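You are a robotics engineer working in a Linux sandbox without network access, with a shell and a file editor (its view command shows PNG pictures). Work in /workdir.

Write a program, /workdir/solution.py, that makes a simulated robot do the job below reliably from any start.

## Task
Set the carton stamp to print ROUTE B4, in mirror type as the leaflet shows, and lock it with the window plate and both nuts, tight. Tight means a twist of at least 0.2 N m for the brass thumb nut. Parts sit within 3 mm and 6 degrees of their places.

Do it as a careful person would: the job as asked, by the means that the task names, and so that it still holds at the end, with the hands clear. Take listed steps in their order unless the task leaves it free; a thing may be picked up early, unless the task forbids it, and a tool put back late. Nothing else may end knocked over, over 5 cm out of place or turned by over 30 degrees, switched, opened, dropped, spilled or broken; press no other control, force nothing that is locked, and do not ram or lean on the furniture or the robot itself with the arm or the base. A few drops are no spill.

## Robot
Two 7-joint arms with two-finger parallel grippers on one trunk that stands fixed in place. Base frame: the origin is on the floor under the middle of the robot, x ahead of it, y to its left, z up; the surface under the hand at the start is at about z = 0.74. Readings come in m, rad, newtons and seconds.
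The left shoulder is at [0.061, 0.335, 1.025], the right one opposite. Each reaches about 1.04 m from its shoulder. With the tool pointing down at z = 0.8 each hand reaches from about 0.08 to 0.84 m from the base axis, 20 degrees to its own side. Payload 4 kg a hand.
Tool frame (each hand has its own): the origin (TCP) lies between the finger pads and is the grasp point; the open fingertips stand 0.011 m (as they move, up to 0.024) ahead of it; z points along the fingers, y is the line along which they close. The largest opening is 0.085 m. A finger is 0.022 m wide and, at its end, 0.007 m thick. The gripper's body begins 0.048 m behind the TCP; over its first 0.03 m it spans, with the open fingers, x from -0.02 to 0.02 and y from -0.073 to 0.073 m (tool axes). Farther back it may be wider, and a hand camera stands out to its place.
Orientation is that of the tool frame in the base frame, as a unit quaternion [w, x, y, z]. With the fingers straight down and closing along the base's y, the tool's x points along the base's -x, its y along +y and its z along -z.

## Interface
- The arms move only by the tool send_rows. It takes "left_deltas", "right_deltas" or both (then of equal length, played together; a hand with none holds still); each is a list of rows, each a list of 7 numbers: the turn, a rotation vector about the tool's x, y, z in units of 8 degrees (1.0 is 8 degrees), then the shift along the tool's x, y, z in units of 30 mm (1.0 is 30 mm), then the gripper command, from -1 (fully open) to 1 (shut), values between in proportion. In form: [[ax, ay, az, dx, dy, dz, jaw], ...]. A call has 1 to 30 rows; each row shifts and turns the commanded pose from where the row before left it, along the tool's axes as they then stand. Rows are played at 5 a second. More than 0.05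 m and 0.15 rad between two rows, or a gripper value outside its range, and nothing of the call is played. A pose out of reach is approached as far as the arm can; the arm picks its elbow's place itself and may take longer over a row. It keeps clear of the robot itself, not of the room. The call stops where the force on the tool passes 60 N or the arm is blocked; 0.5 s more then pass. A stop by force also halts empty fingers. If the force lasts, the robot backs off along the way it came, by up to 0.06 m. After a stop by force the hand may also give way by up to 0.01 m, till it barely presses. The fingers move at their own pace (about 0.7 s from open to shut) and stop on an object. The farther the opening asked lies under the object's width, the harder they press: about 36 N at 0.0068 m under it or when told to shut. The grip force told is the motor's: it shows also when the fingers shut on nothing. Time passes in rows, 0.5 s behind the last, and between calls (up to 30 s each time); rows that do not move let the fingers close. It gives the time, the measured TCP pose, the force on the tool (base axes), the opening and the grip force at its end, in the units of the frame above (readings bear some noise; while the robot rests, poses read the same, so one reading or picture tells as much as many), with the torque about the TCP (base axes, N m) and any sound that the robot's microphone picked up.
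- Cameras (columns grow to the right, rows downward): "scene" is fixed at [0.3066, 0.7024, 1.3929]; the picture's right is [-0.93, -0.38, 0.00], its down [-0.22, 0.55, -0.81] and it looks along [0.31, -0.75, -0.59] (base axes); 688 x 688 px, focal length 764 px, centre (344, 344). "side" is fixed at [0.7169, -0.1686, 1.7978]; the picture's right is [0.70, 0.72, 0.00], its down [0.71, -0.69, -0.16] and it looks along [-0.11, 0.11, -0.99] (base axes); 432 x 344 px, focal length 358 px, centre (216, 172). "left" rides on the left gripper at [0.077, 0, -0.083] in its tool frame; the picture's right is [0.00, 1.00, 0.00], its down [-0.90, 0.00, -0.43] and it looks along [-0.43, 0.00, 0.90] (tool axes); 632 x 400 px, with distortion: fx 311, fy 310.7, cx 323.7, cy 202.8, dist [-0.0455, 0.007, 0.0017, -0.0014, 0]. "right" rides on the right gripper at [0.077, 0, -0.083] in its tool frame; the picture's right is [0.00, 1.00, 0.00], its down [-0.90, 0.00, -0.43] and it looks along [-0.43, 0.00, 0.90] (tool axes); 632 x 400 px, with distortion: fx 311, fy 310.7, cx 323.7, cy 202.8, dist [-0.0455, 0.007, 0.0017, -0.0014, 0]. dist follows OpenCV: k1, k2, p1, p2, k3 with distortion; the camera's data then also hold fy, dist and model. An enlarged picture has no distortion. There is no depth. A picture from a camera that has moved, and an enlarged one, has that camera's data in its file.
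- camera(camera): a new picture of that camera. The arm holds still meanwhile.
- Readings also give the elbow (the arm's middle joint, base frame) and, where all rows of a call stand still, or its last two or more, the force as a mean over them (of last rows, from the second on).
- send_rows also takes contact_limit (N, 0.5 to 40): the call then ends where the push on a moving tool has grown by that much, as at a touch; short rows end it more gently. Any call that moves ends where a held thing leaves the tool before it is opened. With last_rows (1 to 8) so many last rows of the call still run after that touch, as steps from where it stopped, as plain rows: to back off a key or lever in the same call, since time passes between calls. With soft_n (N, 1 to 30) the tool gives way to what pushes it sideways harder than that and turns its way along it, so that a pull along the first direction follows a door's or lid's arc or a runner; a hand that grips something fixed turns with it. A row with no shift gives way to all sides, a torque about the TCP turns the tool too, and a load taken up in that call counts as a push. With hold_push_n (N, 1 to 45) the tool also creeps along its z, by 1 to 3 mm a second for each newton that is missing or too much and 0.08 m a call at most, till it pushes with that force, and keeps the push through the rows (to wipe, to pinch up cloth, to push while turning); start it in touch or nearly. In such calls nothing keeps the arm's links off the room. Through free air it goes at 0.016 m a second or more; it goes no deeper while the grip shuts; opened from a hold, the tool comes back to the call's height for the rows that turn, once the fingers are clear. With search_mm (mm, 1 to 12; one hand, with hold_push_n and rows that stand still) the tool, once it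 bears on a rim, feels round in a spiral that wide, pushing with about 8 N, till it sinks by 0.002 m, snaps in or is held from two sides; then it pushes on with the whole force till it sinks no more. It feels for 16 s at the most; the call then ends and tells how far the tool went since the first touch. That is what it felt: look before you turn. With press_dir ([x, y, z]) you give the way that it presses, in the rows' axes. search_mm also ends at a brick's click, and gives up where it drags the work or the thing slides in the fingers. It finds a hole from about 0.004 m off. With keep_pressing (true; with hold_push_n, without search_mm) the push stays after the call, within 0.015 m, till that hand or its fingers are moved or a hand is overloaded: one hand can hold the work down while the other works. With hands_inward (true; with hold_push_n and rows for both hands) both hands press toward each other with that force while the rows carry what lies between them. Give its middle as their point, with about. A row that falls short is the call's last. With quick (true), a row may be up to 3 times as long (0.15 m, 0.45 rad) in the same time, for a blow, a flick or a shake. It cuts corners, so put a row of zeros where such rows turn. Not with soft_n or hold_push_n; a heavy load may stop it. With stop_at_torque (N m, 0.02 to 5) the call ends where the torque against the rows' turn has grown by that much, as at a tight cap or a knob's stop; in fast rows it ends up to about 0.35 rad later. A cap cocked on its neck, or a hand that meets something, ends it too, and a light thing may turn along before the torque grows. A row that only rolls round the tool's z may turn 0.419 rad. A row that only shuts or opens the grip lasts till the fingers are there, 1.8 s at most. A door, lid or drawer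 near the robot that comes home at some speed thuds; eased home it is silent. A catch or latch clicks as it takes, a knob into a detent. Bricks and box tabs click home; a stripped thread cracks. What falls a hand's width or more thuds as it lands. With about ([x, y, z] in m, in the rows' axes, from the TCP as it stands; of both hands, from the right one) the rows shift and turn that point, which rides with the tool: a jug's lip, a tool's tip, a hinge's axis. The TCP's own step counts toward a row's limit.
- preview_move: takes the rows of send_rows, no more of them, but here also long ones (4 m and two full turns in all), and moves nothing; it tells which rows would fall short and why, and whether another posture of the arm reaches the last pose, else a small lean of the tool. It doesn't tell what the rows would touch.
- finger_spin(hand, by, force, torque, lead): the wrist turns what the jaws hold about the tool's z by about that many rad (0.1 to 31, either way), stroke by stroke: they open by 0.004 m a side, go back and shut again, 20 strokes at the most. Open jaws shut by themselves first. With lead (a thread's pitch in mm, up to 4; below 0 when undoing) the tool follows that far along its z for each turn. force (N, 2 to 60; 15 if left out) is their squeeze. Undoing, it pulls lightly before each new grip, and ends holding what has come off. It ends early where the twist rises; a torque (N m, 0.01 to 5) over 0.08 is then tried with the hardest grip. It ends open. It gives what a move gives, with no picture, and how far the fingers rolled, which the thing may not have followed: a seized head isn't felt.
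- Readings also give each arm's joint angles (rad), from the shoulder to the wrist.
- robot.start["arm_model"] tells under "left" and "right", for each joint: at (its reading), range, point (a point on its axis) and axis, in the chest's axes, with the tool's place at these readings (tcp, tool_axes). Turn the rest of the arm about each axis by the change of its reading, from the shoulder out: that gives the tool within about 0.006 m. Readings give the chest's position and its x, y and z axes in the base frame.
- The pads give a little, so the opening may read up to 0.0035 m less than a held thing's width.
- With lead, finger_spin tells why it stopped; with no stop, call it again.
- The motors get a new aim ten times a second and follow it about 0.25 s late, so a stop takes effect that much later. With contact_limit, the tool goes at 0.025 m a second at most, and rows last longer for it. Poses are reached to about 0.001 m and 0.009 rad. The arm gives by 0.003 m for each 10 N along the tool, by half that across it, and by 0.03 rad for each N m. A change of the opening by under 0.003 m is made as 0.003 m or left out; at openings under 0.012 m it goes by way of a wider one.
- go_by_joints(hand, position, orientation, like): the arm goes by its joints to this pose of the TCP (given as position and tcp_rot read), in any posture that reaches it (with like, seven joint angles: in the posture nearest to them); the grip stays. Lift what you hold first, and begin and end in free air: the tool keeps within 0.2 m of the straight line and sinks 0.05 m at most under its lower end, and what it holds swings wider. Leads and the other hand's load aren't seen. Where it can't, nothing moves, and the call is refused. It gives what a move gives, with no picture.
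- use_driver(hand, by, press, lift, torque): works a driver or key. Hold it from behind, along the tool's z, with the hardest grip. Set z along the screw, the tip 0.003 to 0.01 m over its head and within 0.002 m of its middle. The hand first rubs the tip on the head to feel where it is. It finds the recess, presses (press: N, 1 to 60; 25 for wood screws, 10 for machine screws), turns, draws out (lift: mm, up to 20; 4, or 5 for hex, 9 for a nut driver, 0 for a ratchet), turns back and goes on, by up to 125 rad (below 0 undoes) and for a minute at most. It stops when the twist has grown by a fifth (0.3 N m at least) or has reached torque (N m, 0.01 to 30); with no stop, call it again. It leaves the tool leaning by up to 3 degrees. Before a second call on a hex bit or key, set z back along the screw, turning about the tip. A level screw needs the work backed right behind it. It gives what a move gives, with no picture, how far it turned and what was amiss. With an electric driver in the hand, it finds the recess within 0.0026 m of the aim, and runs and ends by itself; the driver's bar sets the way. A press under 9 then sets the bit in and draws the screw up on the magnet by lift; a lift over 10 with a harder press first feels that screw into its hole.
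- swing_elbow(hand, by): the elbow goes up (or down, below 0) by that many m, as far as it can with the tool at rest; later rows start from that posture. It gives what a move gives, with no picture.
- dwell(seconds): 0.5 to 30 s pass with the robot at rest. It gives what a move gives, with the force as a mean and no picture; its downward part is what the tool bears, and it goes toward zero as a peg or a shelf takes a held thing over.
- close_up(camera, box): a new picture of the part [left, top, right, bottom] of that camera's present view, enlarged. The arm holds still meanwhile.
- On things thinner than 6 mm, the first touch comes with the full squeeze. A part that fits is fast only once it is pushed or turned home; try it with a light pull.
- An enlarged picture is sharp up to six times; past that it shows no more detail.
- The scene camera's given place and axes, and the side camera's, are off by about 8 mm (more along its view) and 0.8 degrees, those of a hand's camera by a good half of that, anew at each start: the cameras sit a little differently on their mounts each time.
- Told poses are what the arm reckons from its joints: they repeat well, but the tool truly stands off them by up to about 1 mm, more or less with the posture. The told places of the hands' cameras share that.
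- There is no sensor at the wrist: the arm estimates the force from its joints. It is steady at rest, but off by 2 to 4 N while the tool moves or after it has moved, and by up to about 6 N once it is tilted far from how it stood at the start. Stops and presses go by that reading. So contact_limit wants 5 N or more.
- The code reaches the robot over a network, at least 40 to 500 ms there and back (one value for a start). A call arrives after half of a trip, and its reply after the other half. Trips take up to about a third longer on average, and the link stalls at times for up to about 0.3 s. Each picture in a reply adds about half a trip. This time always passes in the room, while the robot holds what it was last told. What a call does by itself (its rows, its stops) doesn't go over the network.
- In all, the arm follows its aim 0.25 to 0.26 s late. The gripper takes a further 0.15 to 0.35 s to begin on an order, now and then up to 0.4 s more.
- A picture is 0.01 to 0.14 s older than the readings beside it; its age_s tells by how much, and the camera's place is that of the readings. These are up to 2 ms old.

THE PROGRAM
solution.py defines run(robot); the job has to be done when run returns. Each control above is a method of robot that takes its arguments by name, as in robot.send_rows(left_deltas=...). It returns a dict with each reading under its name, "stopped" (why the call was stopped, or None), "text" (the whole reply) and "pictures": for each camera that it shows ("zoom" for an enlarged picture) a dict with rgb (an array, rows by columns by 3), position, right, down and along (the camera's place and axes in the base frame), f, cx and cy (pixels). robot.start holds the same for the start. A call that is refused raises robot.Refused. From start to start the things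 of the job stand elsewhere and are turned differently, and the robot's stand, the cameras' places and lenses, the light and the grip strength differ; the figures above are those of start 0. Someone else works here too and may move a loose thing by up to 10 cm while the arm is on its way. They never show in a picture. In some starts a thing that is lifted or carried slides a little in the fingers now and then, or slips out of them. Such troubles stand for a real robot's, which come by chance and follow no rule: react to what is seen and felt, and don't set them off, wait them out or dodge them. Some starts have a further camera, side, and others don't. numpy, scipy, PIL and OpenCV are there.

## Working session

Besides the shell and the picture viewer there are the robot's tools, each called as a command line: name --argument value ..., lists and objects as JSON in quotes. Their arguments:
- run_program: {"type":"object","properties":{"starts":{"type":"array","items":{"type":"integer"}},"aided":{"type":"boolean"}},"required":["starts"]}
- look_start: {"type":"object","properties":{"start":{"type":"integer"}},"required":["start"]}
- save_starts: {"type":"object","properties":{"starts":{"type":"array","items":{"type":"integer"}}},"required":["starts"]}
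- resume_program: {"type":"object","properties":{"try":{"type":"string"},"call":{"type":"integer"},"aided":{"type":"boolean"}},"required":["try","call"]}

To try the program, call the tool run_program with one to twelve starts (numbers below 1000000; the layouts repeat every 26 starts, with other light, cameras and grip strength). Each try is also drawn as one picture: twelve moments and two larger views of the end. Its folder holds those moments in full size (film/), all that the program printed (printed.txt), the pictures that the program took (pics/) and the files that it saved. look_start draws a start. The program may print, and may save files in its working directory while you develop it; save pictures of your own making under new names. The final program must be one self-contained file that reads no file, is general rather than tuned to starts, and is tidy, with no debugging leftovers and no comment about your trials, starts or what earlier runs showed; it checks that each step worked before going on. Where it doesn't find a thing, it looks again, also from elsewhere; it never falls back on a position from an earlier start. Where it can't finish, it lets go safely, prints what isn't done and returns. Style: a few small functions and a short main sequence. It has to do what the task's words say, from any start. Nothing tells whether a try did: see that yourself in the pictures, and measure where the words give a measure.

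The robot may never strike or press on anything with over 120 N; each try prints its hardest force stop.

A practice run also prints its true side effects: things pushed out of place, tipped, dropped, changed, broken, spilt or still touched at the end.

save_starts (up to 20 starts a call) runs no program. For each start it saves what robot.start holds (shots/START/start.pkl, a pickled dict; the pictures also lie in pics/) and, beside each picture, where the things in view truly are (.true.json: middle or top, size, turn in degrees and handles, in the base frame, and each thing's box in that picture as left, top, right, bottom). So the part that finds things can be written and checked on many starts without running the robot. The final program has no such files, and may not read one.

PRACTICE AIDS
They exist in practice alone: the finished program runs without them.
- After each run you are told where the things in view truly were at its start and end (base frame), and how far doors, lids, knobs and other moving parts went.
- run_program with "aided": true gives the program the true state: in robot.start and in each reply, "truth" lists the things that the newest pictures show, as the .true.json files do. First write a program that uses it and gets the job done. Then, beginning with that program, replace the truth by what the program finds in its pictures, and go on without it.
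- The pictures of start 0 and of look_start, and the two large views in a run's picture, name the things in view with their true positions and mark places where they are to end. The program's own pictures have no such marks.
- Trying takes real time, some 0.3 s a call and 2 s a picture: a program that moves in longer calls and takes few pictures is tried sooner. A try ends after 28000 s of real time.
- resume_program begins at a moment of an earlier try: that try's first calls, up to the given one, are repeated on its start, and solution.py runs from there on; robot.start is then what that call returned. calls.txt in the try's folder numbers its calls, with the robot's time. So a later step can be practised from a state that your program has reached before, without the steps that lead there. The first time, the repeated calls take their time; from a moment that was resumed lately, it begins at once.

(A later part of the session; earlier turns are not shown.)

```bash
cd /workdir && sed -n 900,1392p solution.py
```

```text
            near = any(norm((place - point)[:2]) < radius for point in self.trail)
            x, y, _ = apply(inv(self.stamp), place)
            hidden = self.leaflet is not None and apply(inv(self.leaflet), place)[1] > 0
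            if near and x < WALL - 0.05 and y > -TABLE_EDGE and not hidden:
                places.append(place)
        return sorted(places, key=lambda place: -norm(place - self.trail[-1]))

    def pose_cost(self, hand, T, grasp, solids, budget=np.inf):
        """Infinite where the hand would not reach or not fit; else higher the more awkward it is."""
        if not hand.reaches(T, 0.02) or not hand.reaches(hand.lean(raised(T)), 0.02):
            return np.inf
        cost = hand.strain(T)
        for width, least, ample in ((grasp.opening, 0.0015, 0.007), (grasp.width, 0.0005, 0.0035)):
            if cost > budget:
                return np.inf
            points = apply(hand.lean(T), gripper_points(width))
            if points[:, 2].min() < TABLE + 0.0005 or (room := clearances(points, solids).min()) < least:
                return np.inf
            cost += max(ample - room, 0) / 0.0013
        # Beyond the ground that the job's things stand on, the room is not known.
        hull = ConvexHull([thing.pose[:2, 3] for thing in self.things] + [T[:2, 3], (0.3, 0.4), (0.3, -0.4)])
        astray = (points[points[:, 2] < 0.91, :2] @ hull.equations[:, :2].T + hull.equations[:, 2]).max()
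        cost += 6 * sum(distance < 0.012 and angle < 25 for distance, angle in (gap(T, old) for old in self.tried))
        return cost + max(astray - 0.055, 0) / 0.01

    def free_spots(self, thing, facing):
        """Costs and poses for setting a thing down in front of the stamp, upright if that can be done."""
        solids, plate = self.solids(self.stamp, thing), thing.kind == 'plate'
        foot = (PLATE if plate else circle(0.01, 0))[:, [0, 1, 4]] @ self.stamp[:3, :3].T
        places = grid(np.arange(0.44, 0.6, 0.02), ruler(0.16, 0.02), [TABLE]).reshape(-1, 3)
        room = np.minimum(clearances(places[:, None] + foot, solids).min(1), 0.06)
        room -= 0.05 * norm(places[:, :2] - (0.52, 0), axis=1)
        best = [places[np.where(half, room, -1).argmax()] for half in (places[:, 1] > 0, places[:, 1] < 0)]
        lies = [(0, np.eye(4))]
        if thing.fallen:
            lies += MAKESHIFTS[thing.kind] + ([] if plate else [(30, pose(turn=rotvec(thing.pose)))])
        spots = []
        for place, (cost, lie), yaw in itertools.product(best, lies, range(0, 360, 180 if plate else 30)):
            T = on_table(thing.kind, pose(place, rotvec(self.stamp)) @ spin('z', yaw) @ lie)
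            # A lying thing is best stood up with its top toward the robot.
            cost += 2 + 2 * T[0, 2] if cost else gap(T, thing.pose if plate else facing)[1] / (20 if plate else 180)
            spots.append((cost, T))
        return spots

    def plan(self, hands, thing, places):
        """Hand, grasp and goal: one of places(hand) if a grasp suits both ends, else a free spot."""
        spots = [(6 + cost, T) for cost, T in self.free_spots(thing, places(hands[0])[0])]
        drop = shift(z=0.016 if thing.kind == 'plate' else 0)
        best, chosen = np.inf, None
        for rank, options in enumerate(grasps(thing)):
            final = rank == 0
            for hand in () if final and thing.fallen else hands:
                goals = [(0, T) for T in places(hand)] if final else spots
                solids, least = self.solids(hand.stamp, thing), min(cost for cost, _ in goals)
                for grasp in sorted(options, key=lambda option: option.cost):
                    if grasp.cost + least > best:
                        break
                    cost = grasp.cost
                    cost += self.pose_cost(hand, thing.pose @ grasp.closing, grasp, solids, best - least - cost)
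                    for extra, goal in goals if cost + least < best and not snags(thing, grasp) else ():
                        total = cost + extra
                        total += self.pose_cost(hand, drop @ goal @ grasp.holding, grasp, solids, best - total)
                        if total < best:
                            best, chosen = total, Load(hand, thing, grasp, thing.pose, goal, final, inv(grasp.holding))
            if best < (6, 20, np.inf)[rank]:
                break
        if chosen is None:
            self.miss(thing)
            raise Failed(f'no hand can get at {thing.name}')
        return chosen


@dataclass
class Load:
    """A thing to be carried to a goal; inside is its pose in the tool's frame."""
    hand: Hand
    thing: Thing
    grasp: Grasp
    origin: np.ndarray
    goal: np.ndarray
    final: bool
    inside: np.ndarray


# ---------------------------------------------------------------- looking about

SURVEY = [((0.67, 0.17, 1.06), 25), ((0.53, 0.10, 1.04), 15)]
FURTHER_SURVEY = [((0.62, 0.02, 1.04), 25), ((0.72, 0.30, 1.04), 30), ((0.50, 0.30, 1.02), 10), ((0.44, 0.20, 1.02), 0)]
CALIBRATION = [((0, 0.03, 0.08), 270, 0), ((0, 0.07, 0.16), 180, 20), ((0, -0.05, 0.10), 180, 15),
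               ((0, 0.0, 0.07), 90, 0), ((-0.01, -0.025, 0.16), 90, -10), ((-0.02, 0.04, 0.08), 30, 0)]
FIND = {'block': find_block, 'nut': find_nut}


class Scout:
    """Moves the hands' cameras about and keeps the bench up to date."""

    def __init__(self, robot):
        self.bench, self.hands = Bench(), [Hand(robot, 'left'), Hand(robot, 'right')]

    def go(self, hand, T, opening=0.085):
        """Takes an empty hand there, with the other one out of the way."""
        self.hands[hand is self.hands[0]].park()
        if hand.joints[5] < 0:
            hand.park()
        if gap(hand.at, T)[0] > 0.01:
            hand.rise()
        hand.grip(opening)
        hand.travel(T)

    def overviews(self, hands, *rounds):
        for poses, hand in itertools.product(rounds, hands):
            for position, tilt in poses:
                self.go(hand, tool(np.multiply(position, (1, hand.side, 1)), 180, tilt))
                yield hand, hand.look()

    def viewpoints(self, point, back, height=TRAVEL_HEIGHT):
        """Hands and poses, so far back from a point, from which it can be seen."""
        solids, options = self.bench.solids(self.bench.stamp), []
        for hand, yaw in itertools.product(self.hands, range(0, 360, 30)):
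            T = hand.lean(shift(*point[:2]) @ spin('z', yaw) @ tool((-back, 0, height)))
            clear = clearances(apply(T, gripper_points(0.085)), solids).min() > 0.02
            if clear and hand.reaches(T) and self.bench.in_sight(point, (T @ MOUNT)[:3, 3]):
                options.append((hand, T))
        return options

    def measure_stamp(self, hand):
        """Each arm measures the stamp for itself, and on it the mount of its camera."""
        for _, view in self.overviews([hand], SURVEY, FURTHER_SURVEY):
            score, stamp = find_stamp(view, shift(0.65, 0, STAMP_TOP) @ spin('z', -90), 0.3, range(-40, 41, 4))
            if score > 0.7:
                hand.white, views = hand.white * np.median(view.rgb.reshape(-1, 3), 0), []
                for offset, yaw, tilt in CALIBRATION:
                    hand.move(tool(stamp[:3, 3] + np.multiply(offset, (1, hand.side, 1)), yaw * hand.side, tilt))
                    views.append(hand.look(stamp[:3, 3], 0.11))
                if measured := calibrate(views, stamp):
                    hand.stamp, hand.correction = measured
                    return hand.stamp
        raise Failed('the stamp is not in sight')

    def get_ready(self):
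        bench = self.bench
        for hand in self.hands:
            bench.stamp = self.measure_stamp(hand)
            for _, view in self.overviews([hand], SURVEY):
                score, leaflet = find_leaflet(view, hand.stamp)
                if score > bench.leaflet_score:
                    bench.leaflet_score, bench.leaflet = score, leaflet
                near = hand.stamp @ shift(z=PLATE_REST - STAMP_TOP)
                if bench.rest is None and (plate := find_plate(view, near, 0.3, range(-45, 46, 3))):
                    bench.rest = plate.pose
                    bench.note(plate)
                self.scan(hand, view)

    def scan(self, hand, view):
        """Notes the blocks and nuts that stand in a view and are not known yet, each from an enlarged picture."""
        bench = self.bench
        for kind, find in FIND.items():
            for point in spots(view, kind):
                new = all(norm(point[:2] - thing.pose[:2, 3]) > 0.012 for thing in bench.things)
                if new and bench.in_sight(point + 0.006 * UP, view.pose[:3, 3]):
                    if thing := find(hand.look(point), point):
                        bench.note(thing)

    def inspect(self, point, kind):
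        """Makes out from three sides how a stray thing lies, and notes it."""
        half, height = (0.2, 1.04) if kind == 'plate' else (0.04, TRAVEL_HEIGHT)
        triples = itertools.combinations(self.viewpoints(point + 0.01 * UP, 0.09, height), 3)
        triples, views = [triple for triple in triples if triple[0][0] is triple[2][0]], []
        for hand, T in max(triples, key=spread, default=()):
            self.go(hand, T)
            views.append(hand.look(point, half + 0.015))
        thing = views and find_stray([self.bench.portrait(view, point, half, kind) for view in views], kind, point)
        if thing and slant(thing.pose).round() in {'block': [0], 'nut': [0, 180]}.get(kind, []):
            thing = next(filter(None, (FIND[kind](view, thing.pose[:3, 3]) for view in views)), None)
        if thing:
            self.bench.note(thing)

    def locate(self, name, goal):
        """The thing of this name that is nearest to the goal, or a fallen block that may be it."""
        bench, kind, inspected = self.bench, kind_of(name), []
        hands = self.hands[::-1] if bench.trail and bench.trail[-1][1] < 0 else self.hands
        looks = ((*look, radius) for radius in (0.35, 0.8) for look in self.overviews(hands, SURVEY, FURTHER_SURVEY))
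        strays = []
        while not (known := bench.named(name) or bench.named(kind)):
            if strays:
                point = strays.pop()
                if all(norm(point - other) > 0.02 for other in inspected):
                    inspected.append(point)
                    self.inspect(point, kind)
            elif look := next(looks, None):
                hand, view, radius = look
                self.scan(hand, view)
                strays = bench.strays(view, kind, radius)
            else:
                raise Failed(f'{name} is not in sight')
        return min(known, key=lambda thing: gap(thing.pose, goal)[0])

    def find_front(self, block):
        """An O looks the same upside down; only its front bears a label."""
        options = []
        for face in (block.pose, block.pose @ spin('z', 180)):
            label = apply(face, (0, -0.012, 0.018))
            options += [(unit((T @ MOUNT)[:3, 3] - label) @ face[:3, 1] + T[2, 2], hand, T, face)
                        for hand, T in self.viewpoints(label, 0.04)]
        for _, hand, T, face in sorted(options, key=lambda option: option[0])[:5]:
            self.go(hand, T)
            block.pose = face
            if not self.look_again(hand, block):
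                return
            contrast = label_contrast(hand.look(block.middle), block.pose)
            if not 0.2 < contrast < 0.35:
                block.pose, block.front_known = block.pose @ spin('z', 180 * (contrast < 0.3)), True
                return
        raise Failed('the label of the O cannot be made out')

    def look_again(self, hand, thing):
        """Tells whether the thing is still where it was, and brings its pose up to date."""
        view = hand.look()
        if thing.kind == 'plate':
            seen = find_plate(view, thing.pose, 0.02, range(-10, 11, 2))
        else:
            seen = FIND[thing.kind](hand.look(thing.middle), thing.pose[:3, 3], 0.6)
        there = False
        if seen and seen.name == thing.name:
            turns = {'nut': range(360), 'O': (0, 180)}.get(thing.name, [0])
            now = min((seen.pose @ spin('z', turn) for turn in turns), key=lambda T: gap(T, thing.pose)[1])
            thing.pose, there = now, gap(now, thing.pose)[1] < 15
        if not there:
            self.bench.miss(thing)
        self.scan(hand, view)
        return there


def spread(viewpoints):
    return min(gap(A, B)[1] for (_, A), (_, B) in itertools.combinations(viewpoints, 2))


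# ---------------------------------------------------------------- handling

PECKS = sorted(grid(ruler(0.002, 0.001), ruler(0.002, 0.001)).reshape(-1, 3), key=norm)[:21]


def lower(load, rim, pecks=PECKS):
    """Lowers the held thing to its goal; where it meets the rim above that, it tries again a little aside."""
    hand, target = load.hand, load.goal @ inv(load.inside)
    # The thing may have slid down between the fingers, and fingers that reach below it land first.
    slack, tips = 0.0065, apply(target, gripper_points(load.grasp.width))[:, 2].min()
    if load.goal[2, 3] > STAMP_TOP:
        slack += np.clip(STAMP_TOP - tips, 0, 0.012)
    hand.travel(shift(z=rim + 0.012) @ target)
    for index, peck in enumerate(pecks):
        target = load.goal @ pose(peck) @ inv(load.inside)
        if index:
            hand.move(shift(z=rim + 0.008) @ target, 0.01)
        hand.feel_to(shift(z=-0.014) @ target)
        height = hand.at[2, 3] - target[2, 3]
        if height < -0.006:
            break
        if height < slack:
            return
    raise Failed(f'{load.thing.name} does not go into its place')


def set_down(load):
    hand, target = load.hand, load.goal @ inv(load.inside)
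    hand.travel(shift(z=0.02) @ target)
    hand.feel_to(shift(z=-0.01) @ target)
    hand.release()


def over_stud(load, height):
    return pose((*load.goal[:2, 3], STAMP_TOP + height), rotvec(load.goal @ load.grasp.holding))


class Job(Scout):
    """The steps of the job."""

    def __init__(self, robot):
        super().__init__(robot)
        self.spare = {}

    def pick(self, thing, places):
        """One try at taking a thing; gives the load, or None if the plan has to be made anew."""
        bench = self.bench
        if thing.name == 'O' and not thing.front_known:
            return self.find_front(thing)
        goal = places(self.hands[0])[0]
        if thing.kind == 'nut' and norm(apply(inv(goal), thing.middle)[:2]) < 0.007:
            # It may have caught the thread, so it is not pulled off but turned where it is.
            thing.pose, thing.fallen = goal, False
            return bench.plan(self.hands, thing, places)
        load = bench.plan(self.hands, thing, places)
        hand, grasp, hover = load.hand, load.grasp, shift(z=0.11)
        self.go(hand, eased(hover @ thing.pose @ grasp.closing, 0.3), grasp.opening)
        there = thing.fallen or self.look_again(hand, thing)
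        load.origin, target = thing.pose, thing.pose @ grasp.closing
        bench.tried.append(target)
        if not there or bench.pose_cost(hand, target, grasp, bench.solids(hand.stamp, thing)) == np.inf:
            return None
        hand.move(hover @ target)
        if not thing.fallen:
            hand.move(shift(z=0.04) @ target, 0.02)
        if not hand.feel_to(target, 10):
            hand.move(shift(z=0.0007) @ hand.at)
        if hand.at[2, 3] < target[2, 3] + 0.003:
            hand.grip(0)
        if abs(hand.width - grasp.width + 0.0005) > (0.002 if load.final else 0.005):
            hand.release()
            bench.miss(thing)
            return None
        # The pads centre and square the thing; along them it stays as it stood.
        off = inv(hand.at) @ target
        load.inside = pose(off[:3, 3] * (1, 0, 1), rotvec(off) * (0, 1, 0)) @ load.inside
        hand.load = load
        return load

    def bring(self, name, places, put):
        """Fetches a thing and has put() set it into one of its places; starts over where that goes wrong."""
        patience, reason = 20, f'{name} could not be taken'
        while patience > 0:
            load = None
            try:
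                load = self.pick(self.locate(name, places(self.hands[0])[0]), places)
                if load and load.final:
                    put(load)
                    load.thing.placed, self.bench.tried = True, []
                    return load
                if load:
                    set_down(load)
                    load.thing.pose = load.goal
                    if load.thing.fallen:
                        self.bench.miss(load.thing)
            except Lost:
                self.spare = self.spare or {spare.name: spare.pose for spare in self.bench.things
                                            if spare.name in set(GLYPHS) - set(TEXT)}
                self.bench.miss(load.thing, (load.hand.at if load.hand.load else load.goal)[:3, 3])
                load.hand.release()
            except Failed as trouble:
                patience, reason = patience - 4, trouble
                self.let_go()
            patience -= 1
        raise Failed(reason)

    def let_go(self):
        """Puts what is held back where it was taken, or else straight down, and lifts the hands."""
        for hand in self.hands:
            if load := hand.load:
                load.goal = load.thing.pose = load.origin
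                self.bench.miss(load.thing)
                with contextlib.suppress(Lost):
                    try:
                        set_down(load)
                    except Failed:
                        hand.feel_to(shift(z=TABLE - hand.at[2, 3]) @ hand.at)
                self.bench.trail.append(hand.at[:3, 3])
            hand.release()

    def feel_height(self, hand, T, opening):
        """How far above the origin of the tool pose T the fingertips meet something."""
        target = T @ shift(z=-fingertip(opening))
        self.go(hand, shift(z=0.025) @ target, opening)
        hand.feel_to(shift(z=-0.006) @ target)
        height = hand.at[2, 3] - target[2, 3]
        hand.rise()
        return height

    def set_type(self, index):
        def put(load):
            lower(load, POCKET_DEPTH)
            load.hand.release()
            top = load.goal @ shift(z=0.0348)
            for hand, T in [(load.hand, load.hand.aim)] + self.viewpoints(top[:3, 3] + 0.004 * UP, 0.0)[::4]:
                self.go(hand, T)
                view = hand.look(top[:3, 3])
                score, name, seen = match(view, top, FACES, 0.0005, orange, 0.003, (0, 180))
                if score > 0.6 and name == TEXT[index] and (name == 'O' or gap(seen, top)[1] < 90):
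                    load.thing.pose = load.goal
                    return
            raise Lost

        self.bring(TEXT[index], lambda hand: [hand.stamp @ shift((3 - index) * POCKET_PITCH, 0, -POCKET_DEPTH)], put)

    def lay_plate(self):
        def put(load):
            # The fingertips land on the stamp first; from there the studs guide the plate down.
            lower(load, 0.024)
            load.hand.release()
            load.thing.pose = load.goal
            options = [(hand, hand.stamp @ shift(z=NUT_SEAT) @ spin('z', yaw) @ DOWN)
                       for hand in self.hands for yaw in (0, 180)]
            hand, T = min(options, key=lambda option: option[0].strain(option[1]))
            if not any(abs(self.feel_height(hand, T, 0.028)) < 0.0035 for _ in range(2)):
                raise Lost

        self.bring('plate', lambda hand: [hand.stamp @ shift(z=PLATE_SEAT)], put)

    def turn_nut(self, load, *how):
        """Turns the nut on a stud. Just above the plate, the fingers have it at any height."""
        hand, target = load.hand, over_stud(load, NUT_SEAT + 0.0045 + fingertip(0.0255))
        self.go(hand, shift(z=0.025) @ target, 0.037)
        hand.feel_to(target)
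        return hand.spin(*how)

    def nut_height(self, load):
        """How far a nut stands above its seat."""
        return self.feel_height(load.hand, over_stud(load, NUT_SEAT + 0.013), 0)

    def run_down(self, load):
        """Sets a nut on its stud and turns it till it meets the plate; takes it off again if it does not."""
        hand, free_spins = load.hand, 0
        try:
            if hand.load:
                lower(load, 0, PECKS[:1])
                hand.spin(12.5, SNUG)
        except Lost:
            # Lost right over the stud, it may have landed on it.
            if norm((hand.at - load.goal)[:2, 3]) > 0.01:
                raise
            hand.release()
        for _ in range(10):
            twist = self.turn_nut(load, 12.5, SNUG)
            free_spins += not twist
            if hand.width < 0.023:
                raise Lost
            if (twist or free_spins > 3) and self.nut_height(load) < LEVEL:
                load.thing.pose = shift(z=NUT_SEAT - STUD_TOP) @ load.goal
                return
        for _ in range(5):
            self.turn_nut(load, -12.5, 1, 60)
            if hand.jaw == 1:
                hand.load = load
                break
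        raise Failed('a nut does not run down its stud')

    def start_nut(self, side):
        def studs(hand):
            return [hand.stamp @ shift(STUD_X * side, 0, STUD_TOP) @ spin('z', yaw) for yaw in range(0, 360, 30)]

        return self.bring('nut', studs, self.run_down)

    def tighten(self, load):
        """Turns a nut till the twist is felt, or till the hardest grip has slipped round it for two turns."""
        felt = any(self.turn_nut(load, 7, TIGHT, 60) > 0.3 for _ in range(2))
        return felt or load.hand.width > 0.023

    def seat_nuts(self):
        """One nut alone would tip the plate, so the first is eased off till the second is down too."""
        first = self.start_nut(1)
        self.turn_nut(first, -5.5, 1)
        second = self.start_nut(-1)
        # A tipped plate has to be set right now: once tight, the nuts lever each other fast.
        if self.nut_height(first) > self.nut_height(second) + LEVEL:
            self.turn_nut(second, -12.5, 1)
            self.run_down(first)
            self.turn_nut(first, -5.5, 1)
            self.run_down(second)
        return second, first

    def lock(self):
        nuts = self.seat_nuts()
        for _ in range(2):
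            tight = [self.tighten(load) for load in nuts * 2]
            heights = [self.nut_height(load) for load in nuts]
            if all(tight[2:]) and max(*heights, np.ptp(heights)) < LEVEL:
                return
        raise Failed('the nuts do not come tight with the plate level')

    def tidy_up(self):
        """Puts back any spare type that a falling thing has knocked."""
        for name, home in self.spare.items():
            for thing in self.bench.named(name):
                self.bench.miss(thing)
            distance, angle = gap(self.locate(name, home).pose, home)
            if distance > 0.03 or angle > 20:
                self.bring(name, lambda hand: [home], set_down)


def run(robot):
    job = Job(robot)
    steps = {'finding the stamp and the parts': job.get_ready}
    steps.update({f'setting the {name}': functools.partial(job.set_type, index) for index, name in enumerate(TEXT)})
    steps.update({'laying the plate': job.lay_plate, 'tightening the nuts': job.lock, 'tidying up': job.tidy_up})
    try:
        for step in list(steps):
            steps[step]()
            del steps[step]
        print('The stamp is set to ROUTE B4 and locked.')
    except Exception as trouble:
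        print(f'Stopped: {trouble}. Not done: {", ".join(steps)}.')
    for hand in job.hands:
        with contextlib.suppress(Failed, robot.Refused):
            job.let_go()
            hand.park()
```

```bash
cd /workdir && cp solution.py tmp/final_b.py && md5sum solution.py
```

```text
767b9f84494d0d6b0625a2323bdd343a  solution.py
```

run_program --starts '[5000,5001,5002,5003,5004,5005,5006,5007,5008,5009,5010,5011]' --aided false

```text
start 5000: the program ran to its end; ended at 34 s after 11 calls; force stops 0; side effects: none; picture: runs/039_start5000/film.png
truly, at the start (base frame, m): letter r block middle [0.782, 0.312, 0.758], turned -11.0 degrees; letter o block middle [0.542, 0.093, 0.758], turned -65.0 degrees; letter u block middle [0.584, 0.049, 0.758], turned 79.0 degrees; letter t block middle [0.672, 0.342, 0.758], turned 127.0 degrees; letter e block middle [0.72, -0.131, 0.758], turned -154.0 degrees; letter b block middle [0.583, 0.346, 0.758], turned -103.0 degrees; figure four block middle [0.559, -0.128, 0.758], turned -143.0 degrees; window plate middle [0.795, 0.07, 0.757], turned -90.0 degrees; brass thumb nut middle [0.556, 0.16, 0.746], turned -154.0 degrees; brass thumb nut middle [0.422, 0.016, 0.746], turned 65.0 degrees; figure seven block middle [0.635, -0.19, 0.758], turned -95.0 degrees; carton stamp middle [0.665, 0.07, 0.795], turned -90.0 degrees
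truly, at the end (base frame, m): letter r block middle [0.782, 0.312, 0.758], turned -11.0 degrees; letter o block middle [0.542, 0.093, 0.758], turned -65.0 degrees; letter u block middle [0.584, 0.049, 0.758], turned 79.0 degrees; letter t block middle [0.672, 0.342, 0.758], turned 127.0 degrees; letter e block middle [0.72, -0.131, 0.758], turned -154.0 degrees; letter b block middle [0.583, 0.346, 0.758], turned -103.0 degrees; figure four block middle [0.559, -0.128, 0.758], turned -143.0 degrees; window plate middle [0.795, 0.07, 0.757], turned -90.0 degrees; brass thumb nut middle [0.556, 0.16, 0.746], turned -154.0 degrees; brass thumb nut middle [0.422, 0.016, 0.746], turned 65.0 degrees; black thumb nut middle [0.575, 0.582, 0.746], turned 90.0 degrees; figure two block middle [0.675, 0.27, 0.758], turned -96.0 degrees; figure seven block middle [0.635, -0.19, 0.758], turned -95.0 degrees; black thumb nut middle [0.633, 0.582, 0.746], turned 90.0 degrees; black thumb nut middle [0.575, 0.64, 0.746], turned 90.0 degrees; arch beam middle [0.697, 0.553, 0.748], turned -90.0 degrees
Stopped: the left hand did not get where it was sent (out of reach). Not done: finding the stamp and the parts, setting the R, setting the O, setting the U, setting the T, setting the E, setting the B, setting the 4, laying the plate, tightening the nuts, tidying up.

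start 5001: the program ran to its end; ended at 1099 s after 385 calls; force stops 0; side effects: none; picture: runs/039_start5001/film.png
truly, at the start (base frame, m): letter r block middle [0.798, 0.211, 0.758], turned -103.0 degrees; letter o block middle [0.591, -0.362, 0.758], turned -168.0 degrees; letter u block middle [0.7, -0.292, 0.758], turned -169.0 degrees; letter t block middle [0.59, 0.202, 0.758], turned 102.0 degrees; letter e block middle [0.492, -0.247, 0.758], turned -91.0 degrees; letter b block middle [0.564, -0.204, 0.758], turned -8.0 degrees; figure four block middle [0.605, -0.155, 0.758], turned 176.0 degrees; window plate middle [0.795, -0.076, 0.757], turned -88.0 degrees; brass thumb nut middle [0.519, 0.006, 0.746], turned 95.0 degrees; brass thumb nut middle [0.492, 0.056, 0.746], turned 71.0 degrees; carton stamp middle [0.665, -0.08, 0.795], turned -90.0 degrees; figure two block middle [0.675, 0.12, 0.758], turned -96.0 degrees; figure seven block middle [0.635, -0.34, 0.758], turned -95.0 degrees; letter a block middle [0.755, 0.12, 0.758], turned -88.0 degrees
truly, at the end (base frame, m): letter r block middle [0.665, -0.143, 0.832], turned -90.0 degrees; letter o block middle [0.665, -0.122, 0.832], turned -90.0 degrees; letter u block middle [0.665, -0.101, 0.832], turned -90.0 degrees; letter t block middle [0.665, -0.08, 0.832], turned -90.0 degrees; letter e block middle [0.665, -0.059, 0.832], turned -90.0 degrees; letter b block middle [0.665, -0.038, 0.832], turned -90.0 degrees; figure four block middle [0.664, -0.017, 0.832], turned -90.0 degrees; window plate middle [0.664, -0.081, 0.829], turned -90.0 degrees; brass thumb nut middle [0.665, -0.192, 0.838], turned 131.0 degrees; brass thumb nut middle [0.665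, 0.032, 0.838], turned 15.0 degrees; black thumb nut middle [0.575, 0.432, 0.746], turned 90.0 degrees; black thumb nut middle [0.575, 0.49, 0.746], turned 90.0 degrees; figure seven block middle [0.635, -0.34, 0.758], turned -95.0 degrees; black thumb nut middle [0.633, 0.432, 0.746], turned 90.0 degrees; black thumb nut middle [0.633, 0.49, 0.746], turned 90.0 degrees; arch beam middle [0.697, 0.403, 0.748], turned -90.0 degrees
The stamp is set to ROUTE B4 and locked.

start 5002: the program ran to its end; ended at 1261 s after 416 calls; force stops 0; side effects: none; picture: runs/039_start5002/film.png
truly, at the start (base frame, m): letter r block middle [0.671, 0.306, 0.758], turned -130.0 degrees; letter o block middle [0.728, -0.081, 0.758], turned -107.0 degrees; letter u block middle [0.573, -0.07, 0.758], turned 106.0 degrees; letter t block middle [0.739, 0.034, 0.758], turned 56.0 degrees; letter e block middle [0.624, -0.364, 0.758], turned -172.0 degrees; letter b block middle [0.533, 0.046, 0.758], turned 163.0 degrees; figure four block middle [0.499, -0.12, 0.758], turned 64.0 degrees; window plate middle [0.795, 0.02, 0.757], turned -90.0 degrees; brass thumb nut middle [0.522, -0.013, 0.746], turned 41.0 degrees; brass thumb nut middle [0.532, 0.152, 0.746], turned 26.0 degrees; carton stamp middle [0.665, 0.02, 0.795], turned -90.0 degrees; figure two block middle [0.675, 0.22, 0.758], turned -96.0 degrees; letter a block middle [0.755, 0.22, 0.758], turned -88.0 degrees; arch post middle [0.77, 0.458, 0.817], turned 90.0 degrees; figure seven block middle [0.635, -0.24, 0.758], turned -95.0 degrees
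truly, at the end (base frame, m): letter r block middle [0.664, -0.043, 0.832], turned -89.0 degrees; letter o block middle [0.665, -0.022, 0.832], turned -90.0 degrees; letter u block middle [0.664, -0.001, 0.832], turned -90.0 degrees; letter t block middle [0.665, 0.02, 0.832], turned -91.0 degrees; letter e block middle [0.665, 0.04, 0.832], turned -90.0 degrees; letter b block middle [0.665, 0.061, 0.832], turned -90.0 degrees; figure four block middle [0.665, 0.083, 0.832], turned -90.0 degrees; window plate middle [0.665, 0.019, 0.829], turned -90.0 degrees; brass thumb nut middle [0.665, -0.092, 0.838], turned 51.0 degrees; brass thumb nut middle [0.665, 0.132, 0.838], turned -16.0 degrees; black thumb nut middle [0.575, 0.532, 0.746], turned 90.0 degrees; black thumb nut middle [0.575, 0.59, 0.746], turned 90.0 degrees; black thumb nut middle [0.633, 0.532, 0.746], turned 90.0 degrees; figure seven block middle [0.635, -0.24, 0.758], turned -95.0 degrees; black thumb nut middle [0.633, 0.59, 0.746], turned 90.0 degrees; figure two block middle [0.675, 0.22, 0.758], turned -96.0 degrees
The stamp is set to ROUTE B4 and locked.

start 5003: the program ran to its end; ended at 1196 s after 363 calls; force stops 0; side effects: none; picture: runs/039_start5003/film.png
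truly, at the start (base frame, m): letter r block middle [0.456, 0.191, 0.758], turned -15.0 degrees; letter o block middle [0.664, -0.092, 0.758], turned -72.0 degrees; letter u block middle [0.439, 0.084, 0.758], turned -19.0 degrees; letter t block middle [0.732, 0.199, 0.758], turned -171.0 degrees; letter e block middle [0.879, -0.168, 0.758], turned 31.0 degrees; letter b block middle [0.676, 0.377, 0.758], turned -131.0 degrees; figure four block middle [0.545, 0.165, 0.758], turned -121.0 degrees; window plate middle [0.8, 0.115, 0.757], turned -90.0 degrees; brass thumb nut middle [0.578, 0.048, 0.746], turned 5.0 degrees; brass thumb nut middle [0.581, 0.275, 0.746], turned -66.0 degrees; carton stamp middle [0.665, 0.12, 0.795], turned -90.0 degrees; figure two block middle [0.675, 0.32, 0.758], turned -96.0 degrees; letter a block middle [0.755, 0.32, 0.758], turned -88.0 degrees; figure seven block middle [0.635, -0.14, 0.758], turned -95.0 degrees
truly, at the end (base frame, m): letter r block middle [0.665, 0.057, 0.832], turned -90.0 degrees; letter o block middle [0.666, 0.078, 0.832], turned -90.0 degrees; letter u block middle [0.665, 0.099, 0.832], turned -89.0 degrees; letter t block middle [0.665, 0.12, 0.832], turned -90.0 degrees; letter e block middle [0.665, 0.141, 0.832], turned -90.0 degrees; letter b block middle [0.665, 0.162, 0.832], turned -91.0 degrees; figure four block middle [0.665, 0.183, 0.832], turned -90.0 degrees; window plate middle [0.665, 0.12, 0.829], turned -90.0 degrees; brass thumb nut middle [0.665, 0.008, 0.838], turned -22.0 degrees; brass thumb nut middle [0.665, 0.232, 0.838], turned -144.0 degrees; figure two block middle [0.675, 0.32, 0.758], turned -96.0 degrees; black thumb nut middle [0.575, 0.632, 0.746], turned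 90.0 degrees; black thumb nut middle [0.633, 0.632, 0.746], turned 90.0 degrees; figure seven block middle [0.635, -0.14, 0.758], turned -95.0 degrees; carton stamp middle [0.665, 0.12, 0.795], turned -90.0 degrees; letter a block middle [0.755, 0.32, 0.758], turned -88.0 degrees
The stamp is set to ROUTE B4 and locked.

start 5004: the program ran to its end; ended at 1223 s after 390 calls; force stops 0; side effects: none; picture: runs/039_start5004/film.png
truly, at the start (base frame, m): letter r block middle [0.624, 0.229, 0.758], turned 130.0 degrees; letter o block middle [0.72, -0.186, 0.758], turned -69.0 degrees; letter u block middle [0.539, 0.015, 0.758], turned -152.0 degrees; letter t block middle [0.927, 0.294, 0.758], turned -133.0 degrees; letter e block middle [0.558, 0.084, 0.758], turned -17.0 degrees; letter b block middle [0.637, 0.334, 0.758], turned 17.0 degrees; figure four block middle [0.59, -0.163, 0.758], turned 144.0 degrees; window plate middle [0.795, 0.02, 0.757], turned -90.0 degrees; brass thumb nut middle [0.487, 0.148, 0.746], turned 116.0 degrees; brass thumb nut middle [0.56, -0.077, 0.746], turned 18.0 degrees; figure two block middle [0.675, 0.22, 0.758], turned -96.0 degrees; carton stamp middle [0.665, 0.02, 0.795], turned -90.0 degrees; figure seven block middle [0.635, -0.24, 0.758], turned -95.0 degrees; letter a block middle [0.755, 0.22, 0.758], turned -88.0 degrees; arch post middle [0.77, 0.458, 0.817], turned 90.0 degrees; black thumb nut middle [0.575, 0.532, 0.746], turned 90.0 degrees
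truly, at the end (base frame, m): letter r block middle [0.664, -0.044, 0.832], turned -90.0 degrees; letter o block middle [0.665, -0.022, 0.832], turned -90.0 degrees; letter u block middle [0.665, -0.001, 0.832], turned -90.0 degrees; letter t block middle [0.665, 0.019, 0.832], turned -90.0 degrees; letter e block middle [0.665, 0.041, 0.832], turned -90.0 degrees; letter b block middle [0.664, 0.062, 0.832], turned -90.0 degrees; figure four block middle [0.664, 0.083, 0.832], turned -89.0 degrees; window plate middle [0.664, 0.02, 0.829], turned -90.0 degrees; brass thumb nut middle [0.664, 0.132, 0.838], turned 73.0 degrees; brass thumb nut middle [0.665, -0.092, 0.838], turned 42.0 degrees; black thumb nut middle [0.575, 0.532, 0.746], turned 90.0 degrees; black thumb nut middle [0.575, 0.59, 0.746], turned 90.0 degrees; figure seven block middle [0.635, -0.24, 0.758], turned -95.0 degrees; black thumb nut middle [0.633, 0.532, 0.746], turned 90.0 degrees; black thumb nut middle [0.633, 0.59, 0.746], turned 90.0 degrees; figure two block middle [0.675, 0.22, 0.758], turned -96.0 degrees
The stamp is set to ROUTE B4 and locked.

start 5005: the program ran to its end; ended at 1315 s after 388 calls; force stops 0; side effects: none; picture: runs/039_start5005/film.png
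truly, at the start (base frame, m): letter r block middle [0.705, 0.344, 0.758], turned -3.0 degrees; letter o block middle [0.449, -0.136, 0.758], turned 20.0 degrees; letter u block middle [0.774, -0.252, 0.758], turned -50.0 degrees; letter t block middle [0.506, 0.17, 0.758], turned 46.0 degrees; letter e block middle [0.665, -0.178, 0.758], turned -141.0 degrees; letter b block middle [0.739, 0.155, 0.758], turned -17.0 degrees; figure four block middle [0.73, -0.158, 0.758], turned -58.0 degrees; window plate middle [0.795, 0.02, 0.757], turned -90.0 degrees; brass thumb nut middle [0.62, 0.282, 0.746], turned 123.0 degrees; brass thumb nut middle [0.539, -0.054, 0.746], turned -44.0 degrees; figure two block middle [0.675, 0.22, 0.758], turned -96.0 degrees; carton stamp middle [0.665, 0.02, 0.795], turned -90.0 degrees; letter a block middle [0.755, 0.22, 0.758], turned -88.0 degrees; black thumb nut middle [0.575, 0.532, 0.746], turned 90.0 degrees; arch post middle [0.77, 0.458, 0.817], turned 90.0 degrees; black thumb nut middle [0.633, 0.532, 0.746], turned 90.0 degrees
truly, at the end (base frame, m): letter r block middle [0.664, -0.043, 0.832], turned -90.0 degrees; letter o block middle [0.664, -0.022, 0.832], turned -90.0 degrees; letter u block middle [0.664, -0.001, 0.832], turned -91.0 degrees; letter t block middle [0.665, 0.02, 0.832], turned -91.0 degrees; letter e block middle [0.665, 0.041, 0.832], turned -91.0 degrees; letter b block middle [0.665, 0.063, 0.832], turned -90.0 degrees; figure four block middle [0.665, 0.083, 0.832], turned -90.0 degrees; window plate middle [0.664, 0.02, 0.829], turned -90.0 degrees; brass thumb nut middle [0.665, 0.132, 0.838], turned 107.0 degrees; brass thumb nut middle [0.665, -0.092, 0.838], turned -21.0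 degrees; black thumb nut middle [0.575, 0.532, 0.746], turned 90.0 degrees; black thumb nut middle [0.575, 0.59, 0.746], turned 90.0 degrees; figure seven block middle [0.635, -0.24, 0.758], turned -95.0 degrees; black thumb nut middle [0.633, 0.532, 0.746], turned 90.0 degrees; black thumb nut middle [0.633, 0.59, 0.746], turned 90.0 degrees; figure two block middle [0.675, 0.22, 0.758], turned -96.0 degrees
The stamp is set to ROUTE B4 and locked.

start 5006: the program ran to its end; ended at 1724 s after 553 calls; force stops 0; side effects: none; picture: runs/039_start5006/film.png
truly, at the start (base frame, m): letter r block middle [0.68, 0.26, 0.758], turned 76.0 degrees; letter o block middle [0.475, -0.044, 0.758], turned 32.0 degrees; letter u block middle [0.739, 0.122, 0.758], turned 179.0 degrees; letter t block middle [0.561, -0.118, 0.758], turned -180.0 degrees; letter e block middle [0.602, -0.087, 0.758], turned -31.0 degrees; letter b block middle [0.565, 0.23, 0.758], turned 31.0 degrees; figure four block middle [0.474, -0.161, 0.758], turned 57.0 degrees; window plate middle [0.795, -0.03, 0.757], turned -90.0 degrees; brass thumb nut middle [0.56, 0.162, 0.746], turned -54.0 degrees; brass thumb nut middle [0.478, 0.049, 0.746], turned -138.0 degrees; figure two block middle [0.675, 0.17, 0.758], turned -96.0 degrees; black thumb nut middle [0.575, 0.482, 0.746], turned 90.0 degrees; carton stamp middle [0.665, -0.03, 0.795], turned -90.0 degrees; black thumb nut middle [0.633, 0.482, 0.746], turned 90.0 degrees; arch post middle [0.77, 0.408, 0.817], turned 90.0 degrees; black thumb nut middle [0.575, 0.54, 0.746], turned 90.0 degrees
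truly, at the end (base frame, m): letter r block middle [0.664, -0.093, 0.832], turned -91.0 degrees; letter o block middle [0.665, -0.072, 0.832], turned -90.0 degrees; letter u block middle [0.665, -0.051, 0.832], turned -90.0 degrees; letter t block middle [0.665, -0.03, 0.832], turned -90.0 degrees; letter e block middle [0.665, -0.009, 0.832], turned -89.0 degrees; letter b block middle [0.665, 0.012, 0.832], turned -90.0 degrees; figure four block middle [0.665, 0.033, 0.832], turned -90.0 degrees; window plate middle [0.664, -0.03, 0.829], turned -90.0 degrees; brass thumb nut middle [0.665, 0.082, 0.838], turned 129.0 degrees; brass thumb nut middle [0.665, -0.142, 0.838], turned -124.0 degrees; black thumb nut middle [0.575, 0.482, 0.746], turned 90.0 degrees; black thumb nut middle [0.575, 0.54, 0.746], turned 90.0 degrees; figure seven block middle [0.635, -0.29, 0.758], turned -95.0 degrees; black thumb nut middle [0.633, 0.482, 0.746], turned 90.0 degrees; black thumb nut middle [0.633, 0.54, 0.746], turned 90.0 degrees; arch beam middle [0.697, 0.453, 0.748], turned -90.0 degrees
The stamp is set to ROUTE B4 and locked.

start 5007: the program ran to its end; ended at 1314 s after 401 calls; force stops 0; side effects: none; picture: runs/039_start5007/film.png
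truly, at the start (base frame, m): letter r block middle [0.734, 0.339, 0.758], turned -124.0 degrees; letter o block middle [0.678, -0.234, 0.758], turned -180.0 degrees; letter u block middle [0.609, -0.385, 0.758], turned -40.0 degrees; letter t block middle [0.568, -0.043, 0.758], turned -150.0 degrees; letter e block middle [0.579, -0.137, 0.758], turned 141.0 degrees; letter b block middle [0.494, -0.053, 0.758], turned 142.0 degrees; figure four block middle [0.747, -0.175, 0.758], turned 18.0 degrees; window plate middle [0.795, 0.02, 0.757], turned -90.0 degrees; brass thumb nut middle [0.509, -0.119, 0.746], turned -81.0 degrees; brass thumb nut middle [0.604, 0.307, 0.746], turned -55.0 degrees; carton stamp middle [0.665, 0.02, 0.795], turned -90.0 degrees; figure seven block middle [0.635, -0.24, 0.758], turned -95.0 degrees; figure two block middle [0.675, 0.22, 0.758], turned -96.0 degrees
truly, at the end (base frame, m): letter r block middle [0.665, -0.043, 0.832], turned -90.0 degrees; letter o block middle [0.665, -0.021, 0.832], turned -90.0 degrees; letter u block middle [0.665, -0.001, 0.832], turned -90.0 degrees; letter t block middle [0.665, 0.021, 0.832], turned -90.0 degrees; letter e block middle [0.665, 0.041, 0.832], turned -91.0 degrees; letter b block middle [0.665, 0.062, 0.832], turned -90.0 degrees; figure four block middle [0.665, 0.083, 0.832], turned -91.0 degrees; window plate middle [0.665, 0.02, 0.829], turned -90.0 degrees; brass thumb nut middle [0.665, -0.092, 0.838], turned -46.0 degrees; brass thumb nut middle [0.665, 0.132, 0.838], turned -60.0 degrees; black thumb nut middle [0.575, 0.532, 0.746], turned 90.0 degrees; black thumb nut middle [0.575, 0.59, 0.746], turned 90.0 degrees; figure seven block middle [0.635, -0.24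, 0.758], turned -95.0 degrees; black thumb nut middle [0.633, 0.532, 0.746], turned 90.0 degrees; black thumb nut middle [0.633, 0.59, 0.746], turned 90.0 degrees; figure two block middle [0.675, 0.22, 0.758], turned -96.0 degrees
The stamp is set to ROUTE B4 and locked.

start 5008: the program ran to its end; ended at 34 s after 13 calls; force stops 0; side effects: none; picture: runs/039_start5008/film.png
truly, at the start (base frame, m): letter r block middle [0.622, 0.305, 0.758], turned -110.0 degrees; letter o block middle [0.53, -0.024, 0.758], turned 8.0 degrees; letter u block middle [0.481, -0.054, 0.758], turned 123.0 degrees; letter t block middle [0.764, 0.408, 0.758], turned 90.0 degrees; letter e block middle [0.74, 0.049, 0.758], turned 161.0 degrees; letter b block middle [0.602, 0.357, 0.758], turned -135.0 degrees; figure four block middle [0.524, -0.18, 0.758], turned -121.0 degrees; window plate middle [0.795, 0.07, 0.757], turned -90.0 degrees; brass thumb nut middle [0.702, 0.38, 0.746], turned -127.0 degrees; brass thumb nut middle [0.471, 0.041, 0.746], turned -171.0 degrees; carton stamp middle [0.665, 0.07, 0.795], turned -90.0 degrees; figure seven block middle [0.635, -0.19, 0.758], turned -95.0 degrees
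truly, at the end (base frame, m): letter r block middle [0.622, 0.305, 0.758], turned -110.0 degrees; letter o block middle [0.53, -0.024, 0.758], turned 8.0 degrees; letter u block middle [0.481, -0.054, 0.758], turned 123.0 degrees; letter t block middle [0.764, 0.408, 0.758], turned 90.0 degrees; letter e block middle [0.74, 0.049, 0.758], turned 161.0 degrees; letter b block middle [0.602, 0.357, 0.758], turned -135.0 degrees; figure four block middle [0.524, -0.18, 0.758], turned -121.0 degrees; window plate middle [0.795, 0.07, 0.757], turned -90.0 degrees; brass thumb nut middle [0.702, 0.38, 0.746], turned -127.0 degrees; brass thumb nut middle [0.471, 0.041, 0.746], turned -171.0 degrees; black thumb nut middle [0.575, 0.582, 0.746], turned 90.0 degrees; figure two block middle [0.675, 0.27, 0.758], turned -96.0 degrees; black thumb nut middle [0.633, 0.582, 0.746], turned 90.0 degrees; figure seven block middle [0.635, -0.19, 0.758], turned -95.0 degrees; black thumb nut middle [0.575, 0.64, 0.746], turned 90.0 degrees; arch beam middle [0.697, 0.553, 0.748], turned -90.0 degrees
Stopped: the left hand did not get where it was sent (out of reach). Not done: finding the stamp and the parts, setting the R, setting the O, setting the U, setting the T, setting the E, setting the B, setting the 4, laying the plate, tightening the nuts, tidying up.

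start 5009: the program ran to its end; ended at 1355 s after 404 calls; force stops 0; side effects: none; picture: runs/039_start5009/film.png
truly, at the start (base frame, m): letter r block middle [0.609, 0.206, 0.758], turned -74.0 degrees; letter o block middle [0.784, 0.109, 0.758], turned -88.0 degrees; letter u block middle [0.578, 0.15, 0.758], turned 162.0 degrees; letter t block middle [0.629, 0.32, 0.758], turned 2.0 degrees; letter e block middle [0.641, 0.101, 0.758], turned 163.0 degrees; letter b block middle [0.537, 0.232, 0.758], turned 69.0 degrees; figure four block middle [0.745, -0.178, 0.758], turned -88.0 degrees; window plate middle [0.845, 0.07, 0.757], turned -90.0 degrees; brass thumb nut middle [0.617, -0.141, 0.746], turned 150.0 degrees; brass thumb nut middle [0.591, 0.051, 0.746], turned -15.0 degrees; figure seven block middle [0.685, -0.19, 0.758], turned -95.0 degrees
truly, at the end (base frame, m): letter r block middle [0.714, 0.007, 0.832], turned -91.0 degrees; letter o block middle [0.715, 0.028, 0.832], turned -90.0 degrees; letter u block middle [0.715, 0.049, 0.832], turned -90.0 degrees; letter t block middle [0.715, 0.07, 0.832], turned -90.0 degrees; letter e block middle [0.715, 0.091, 0.832], turned -90.0 degrees; letter b block middle [0.715, 0.112, 0.832], turned -90.0 degrees; figure four block middle [0.715, 0.133, 0.832], turned -90.0 degrees; window plate middle [0.715, 0.07, 0.829], turned -91.0 degrees; brass thumb nut middle [0.715, -0.042, 0.838], turned 173.0 degrees; brass thumb nut middle [0.716, 0.182, 0.838], turned -51.0 degrees; black thumb nut middle [0.625, 0.582, 0.746], turned 90.0 degrees; figure two block middle [0.725, 0.27, 0.758], turned -96.0 degrees; black thumb nut middle [0.625, 0.64, 0.746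], turned 90.0 degrees; black thumb nut middle [0.683, 0.582, 0.746], turned 90.0 degrees; figure seven block middle [0.685, -0.19, 0.758], turned -95.0 degrees; black thumb nut middle [0.683, 0.64, 0.746], turned 90.0 degrees
The stamp is set to ROUTE B4 and locked.

start 5010: the program ran to its end; ended at 1226 s after 381 calls; force stops 0; side effects: none; picture: runs/039_start5010/film.png
truly, at the start (base frame, m): letter r block middle [0.451, 0.255, 0.758], turned 129.0 degrees; letter o block middle [0.745, -0.321, 0.758], turned 32.0 degrees; letter u block middle [0.763, -0.217, 0.758], turned -148.0 degrees; letter t block middle [0.584, 0.367, 0.758], turned -175.0 degrees; letter e block middle [0.554, 0.035, 0.758], turned 155.0 degrees; letter b block middle [0.616, 0.318, 0.758], turned 141.0 degrees; figure four block middle [0.564, -0.082, 0.758], turned 32.0 degrees; window plate middle [0.795, 0.02, 0.757], turned -90.0 degrees; brass thumb nut middle [0.578, 0.188, 0.746], turned 54.0 degrees; brass thumb nut middle [0.742, -0.147, 0.746], turned 129.0 degrees; figure two block middle [0.675, 0.22, 0.758], turned -96.0 degrees; carton stamp middle [0.665, 0.02, 0.795], turned -90.0 degrees; figure seven block middle [0.635, -0.24, 0.758], turned -95.0 degrees; letter a block middle [0.755, 0.22, 0.758], turned -88.0 degrees; arch post middle [0.77, 0.458, 0.817], turned 90.0 degrees; black thumb nut middle [0.575, 0.532, 0.746], turned 90.0 degrees
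truly, at the end (base frame, m): letter r block middle [0.665, -0.044, 0.832], turned -90.0 degrees; letter o block middle [0.665, -0.022, 0.832], turned -91.0 degrees; letter u block middle [0.665, -0.002, 0.832], turned -90.0 degrees; letter t block middle [0.665, 0.02, 0.832], turned -90.0 degrees; letter e block middle [0.665, 0.041, 0.832], turned -90.0 degrees; letter b block middle [0.665, 0.061, 0.832], turned -90.0 degrees; figure four block middle [0.665, 0.083, 0.832], turned -90.0 degrees; window plate middle [0.665, 0.019, 0.829], turned -90.0 degrees; brass thumb nut middle [0.666, 0.132, 0.838], turned 19.0 degrees; brass thumb nut middle [0.665, -0.092, 0.838], turned 31.0 degrees; black thumb nut middle [0.575, 0.532, 0.746], turned 90.0 degrees; black thumb nut middle [0.575, 0.59, 0.746], turned 90.0 degrees; figure seven block middle [0.635, -0.24, 0.758], turned -95.0 degrees; black thumb nut middle [0.633, 0.532, 0.746], turned 90.0 degrees; black thumb nut middle [0.633, 0.59, 0.746], turned 90.0 degrees; figure two block middle [0.675, 0.22, 0.758], turned -96.0 degrees
The stamp is set to ROUTE B4 and locked.

start 5011: the program ran to its end; ended at 1345 s after 396 calls; force stops 0; side effects: none; picture: runs/039_start5011/film.png
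truly, at the start (base frame, m): letter r block middle [0.664, 0.343, 0.758], turned -71.0 degrees; letter o block middle [0.491, -0.092, 0.758], turned -122.0 degrees; letter u block middle [0.741, -0.304, 0.758], turned -27.0 degrees; letter t block middle [0.573, 0.039, 0.758], turned -169.0 degrees; letter e block middle [0.754, -0.223, 0.758], turned -32.0 degrees; letter b block middle [0.816, 0.32, 0.758], turned 98.0 degrees; figure four block middle [0.523, -0.247, 0.758], turned 123.0 degrees; window plate middle [0.794, 0.025, 0.757], turned -89.0 degrees; brass thumb nut middle [0.563, -0.088, 0.746], turned 60.0 degrees; brass thumb nut middle [0.505, 0.144, 0.746], turned -88.0 degrees; carton stamp middle [0.665, 0.02, 0.795], turned -90.0 degrees; figure seven block middle [0.635, -0.24, 0.758], turned -95.0 degrees; figure two block middle [0.675, 0.22, 0.758], turned -96.0 degrees
truly, at the end (base frame, m): letter r block middle [0.664, -0.043, 0.832], turned -90.0 degrees; letter o block middle [0.665, -0.021, 0.832], turned -90.0 degrees; letter u block middle [0.665, -0.001, 0.832], turned -90.0 degrees; letter t block middle [0.665, 0.021, 0.832], turned -90.0 degrees; letter e block middle [0.664, 0.042, 0.832], turned -90.0 degrees; letter b block middle [0.664, 0.062, 0.832], turned -90.0 degrees; figure four block middle [0.664, 0.084, 0.832], turned -90.0 degrees; window plate middle [0.664, 0.02, 0.829], turned -90.0 degrees; brass thumb nut middle [0.665, -0.091, 0.838], turned 111.0 degrees; brass thumb nut middle [0.664, 0.133, 0.838], turned -136.0 degrees; black thumb nut middle [0.575, 0.532, 0.746], turned 90.0 degrees; figure seven block middle [0.635, -0.24, 0.758], turned -95.0 degrees; black thumb nut middle [0.575, 0.59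, 0.746], turned 90.0 degrees; black thumb nut middle [0.633, 0.532, 0.746], turned 90.0 degrees; black thumb nut middle [0.633, 0.59, 0.746], turned 90.0 degrees; figure two block middle [0.675, 0.22, 0.758], turned -96.0 degrees
The stamp is set to ROUTE B4 and locked.
```

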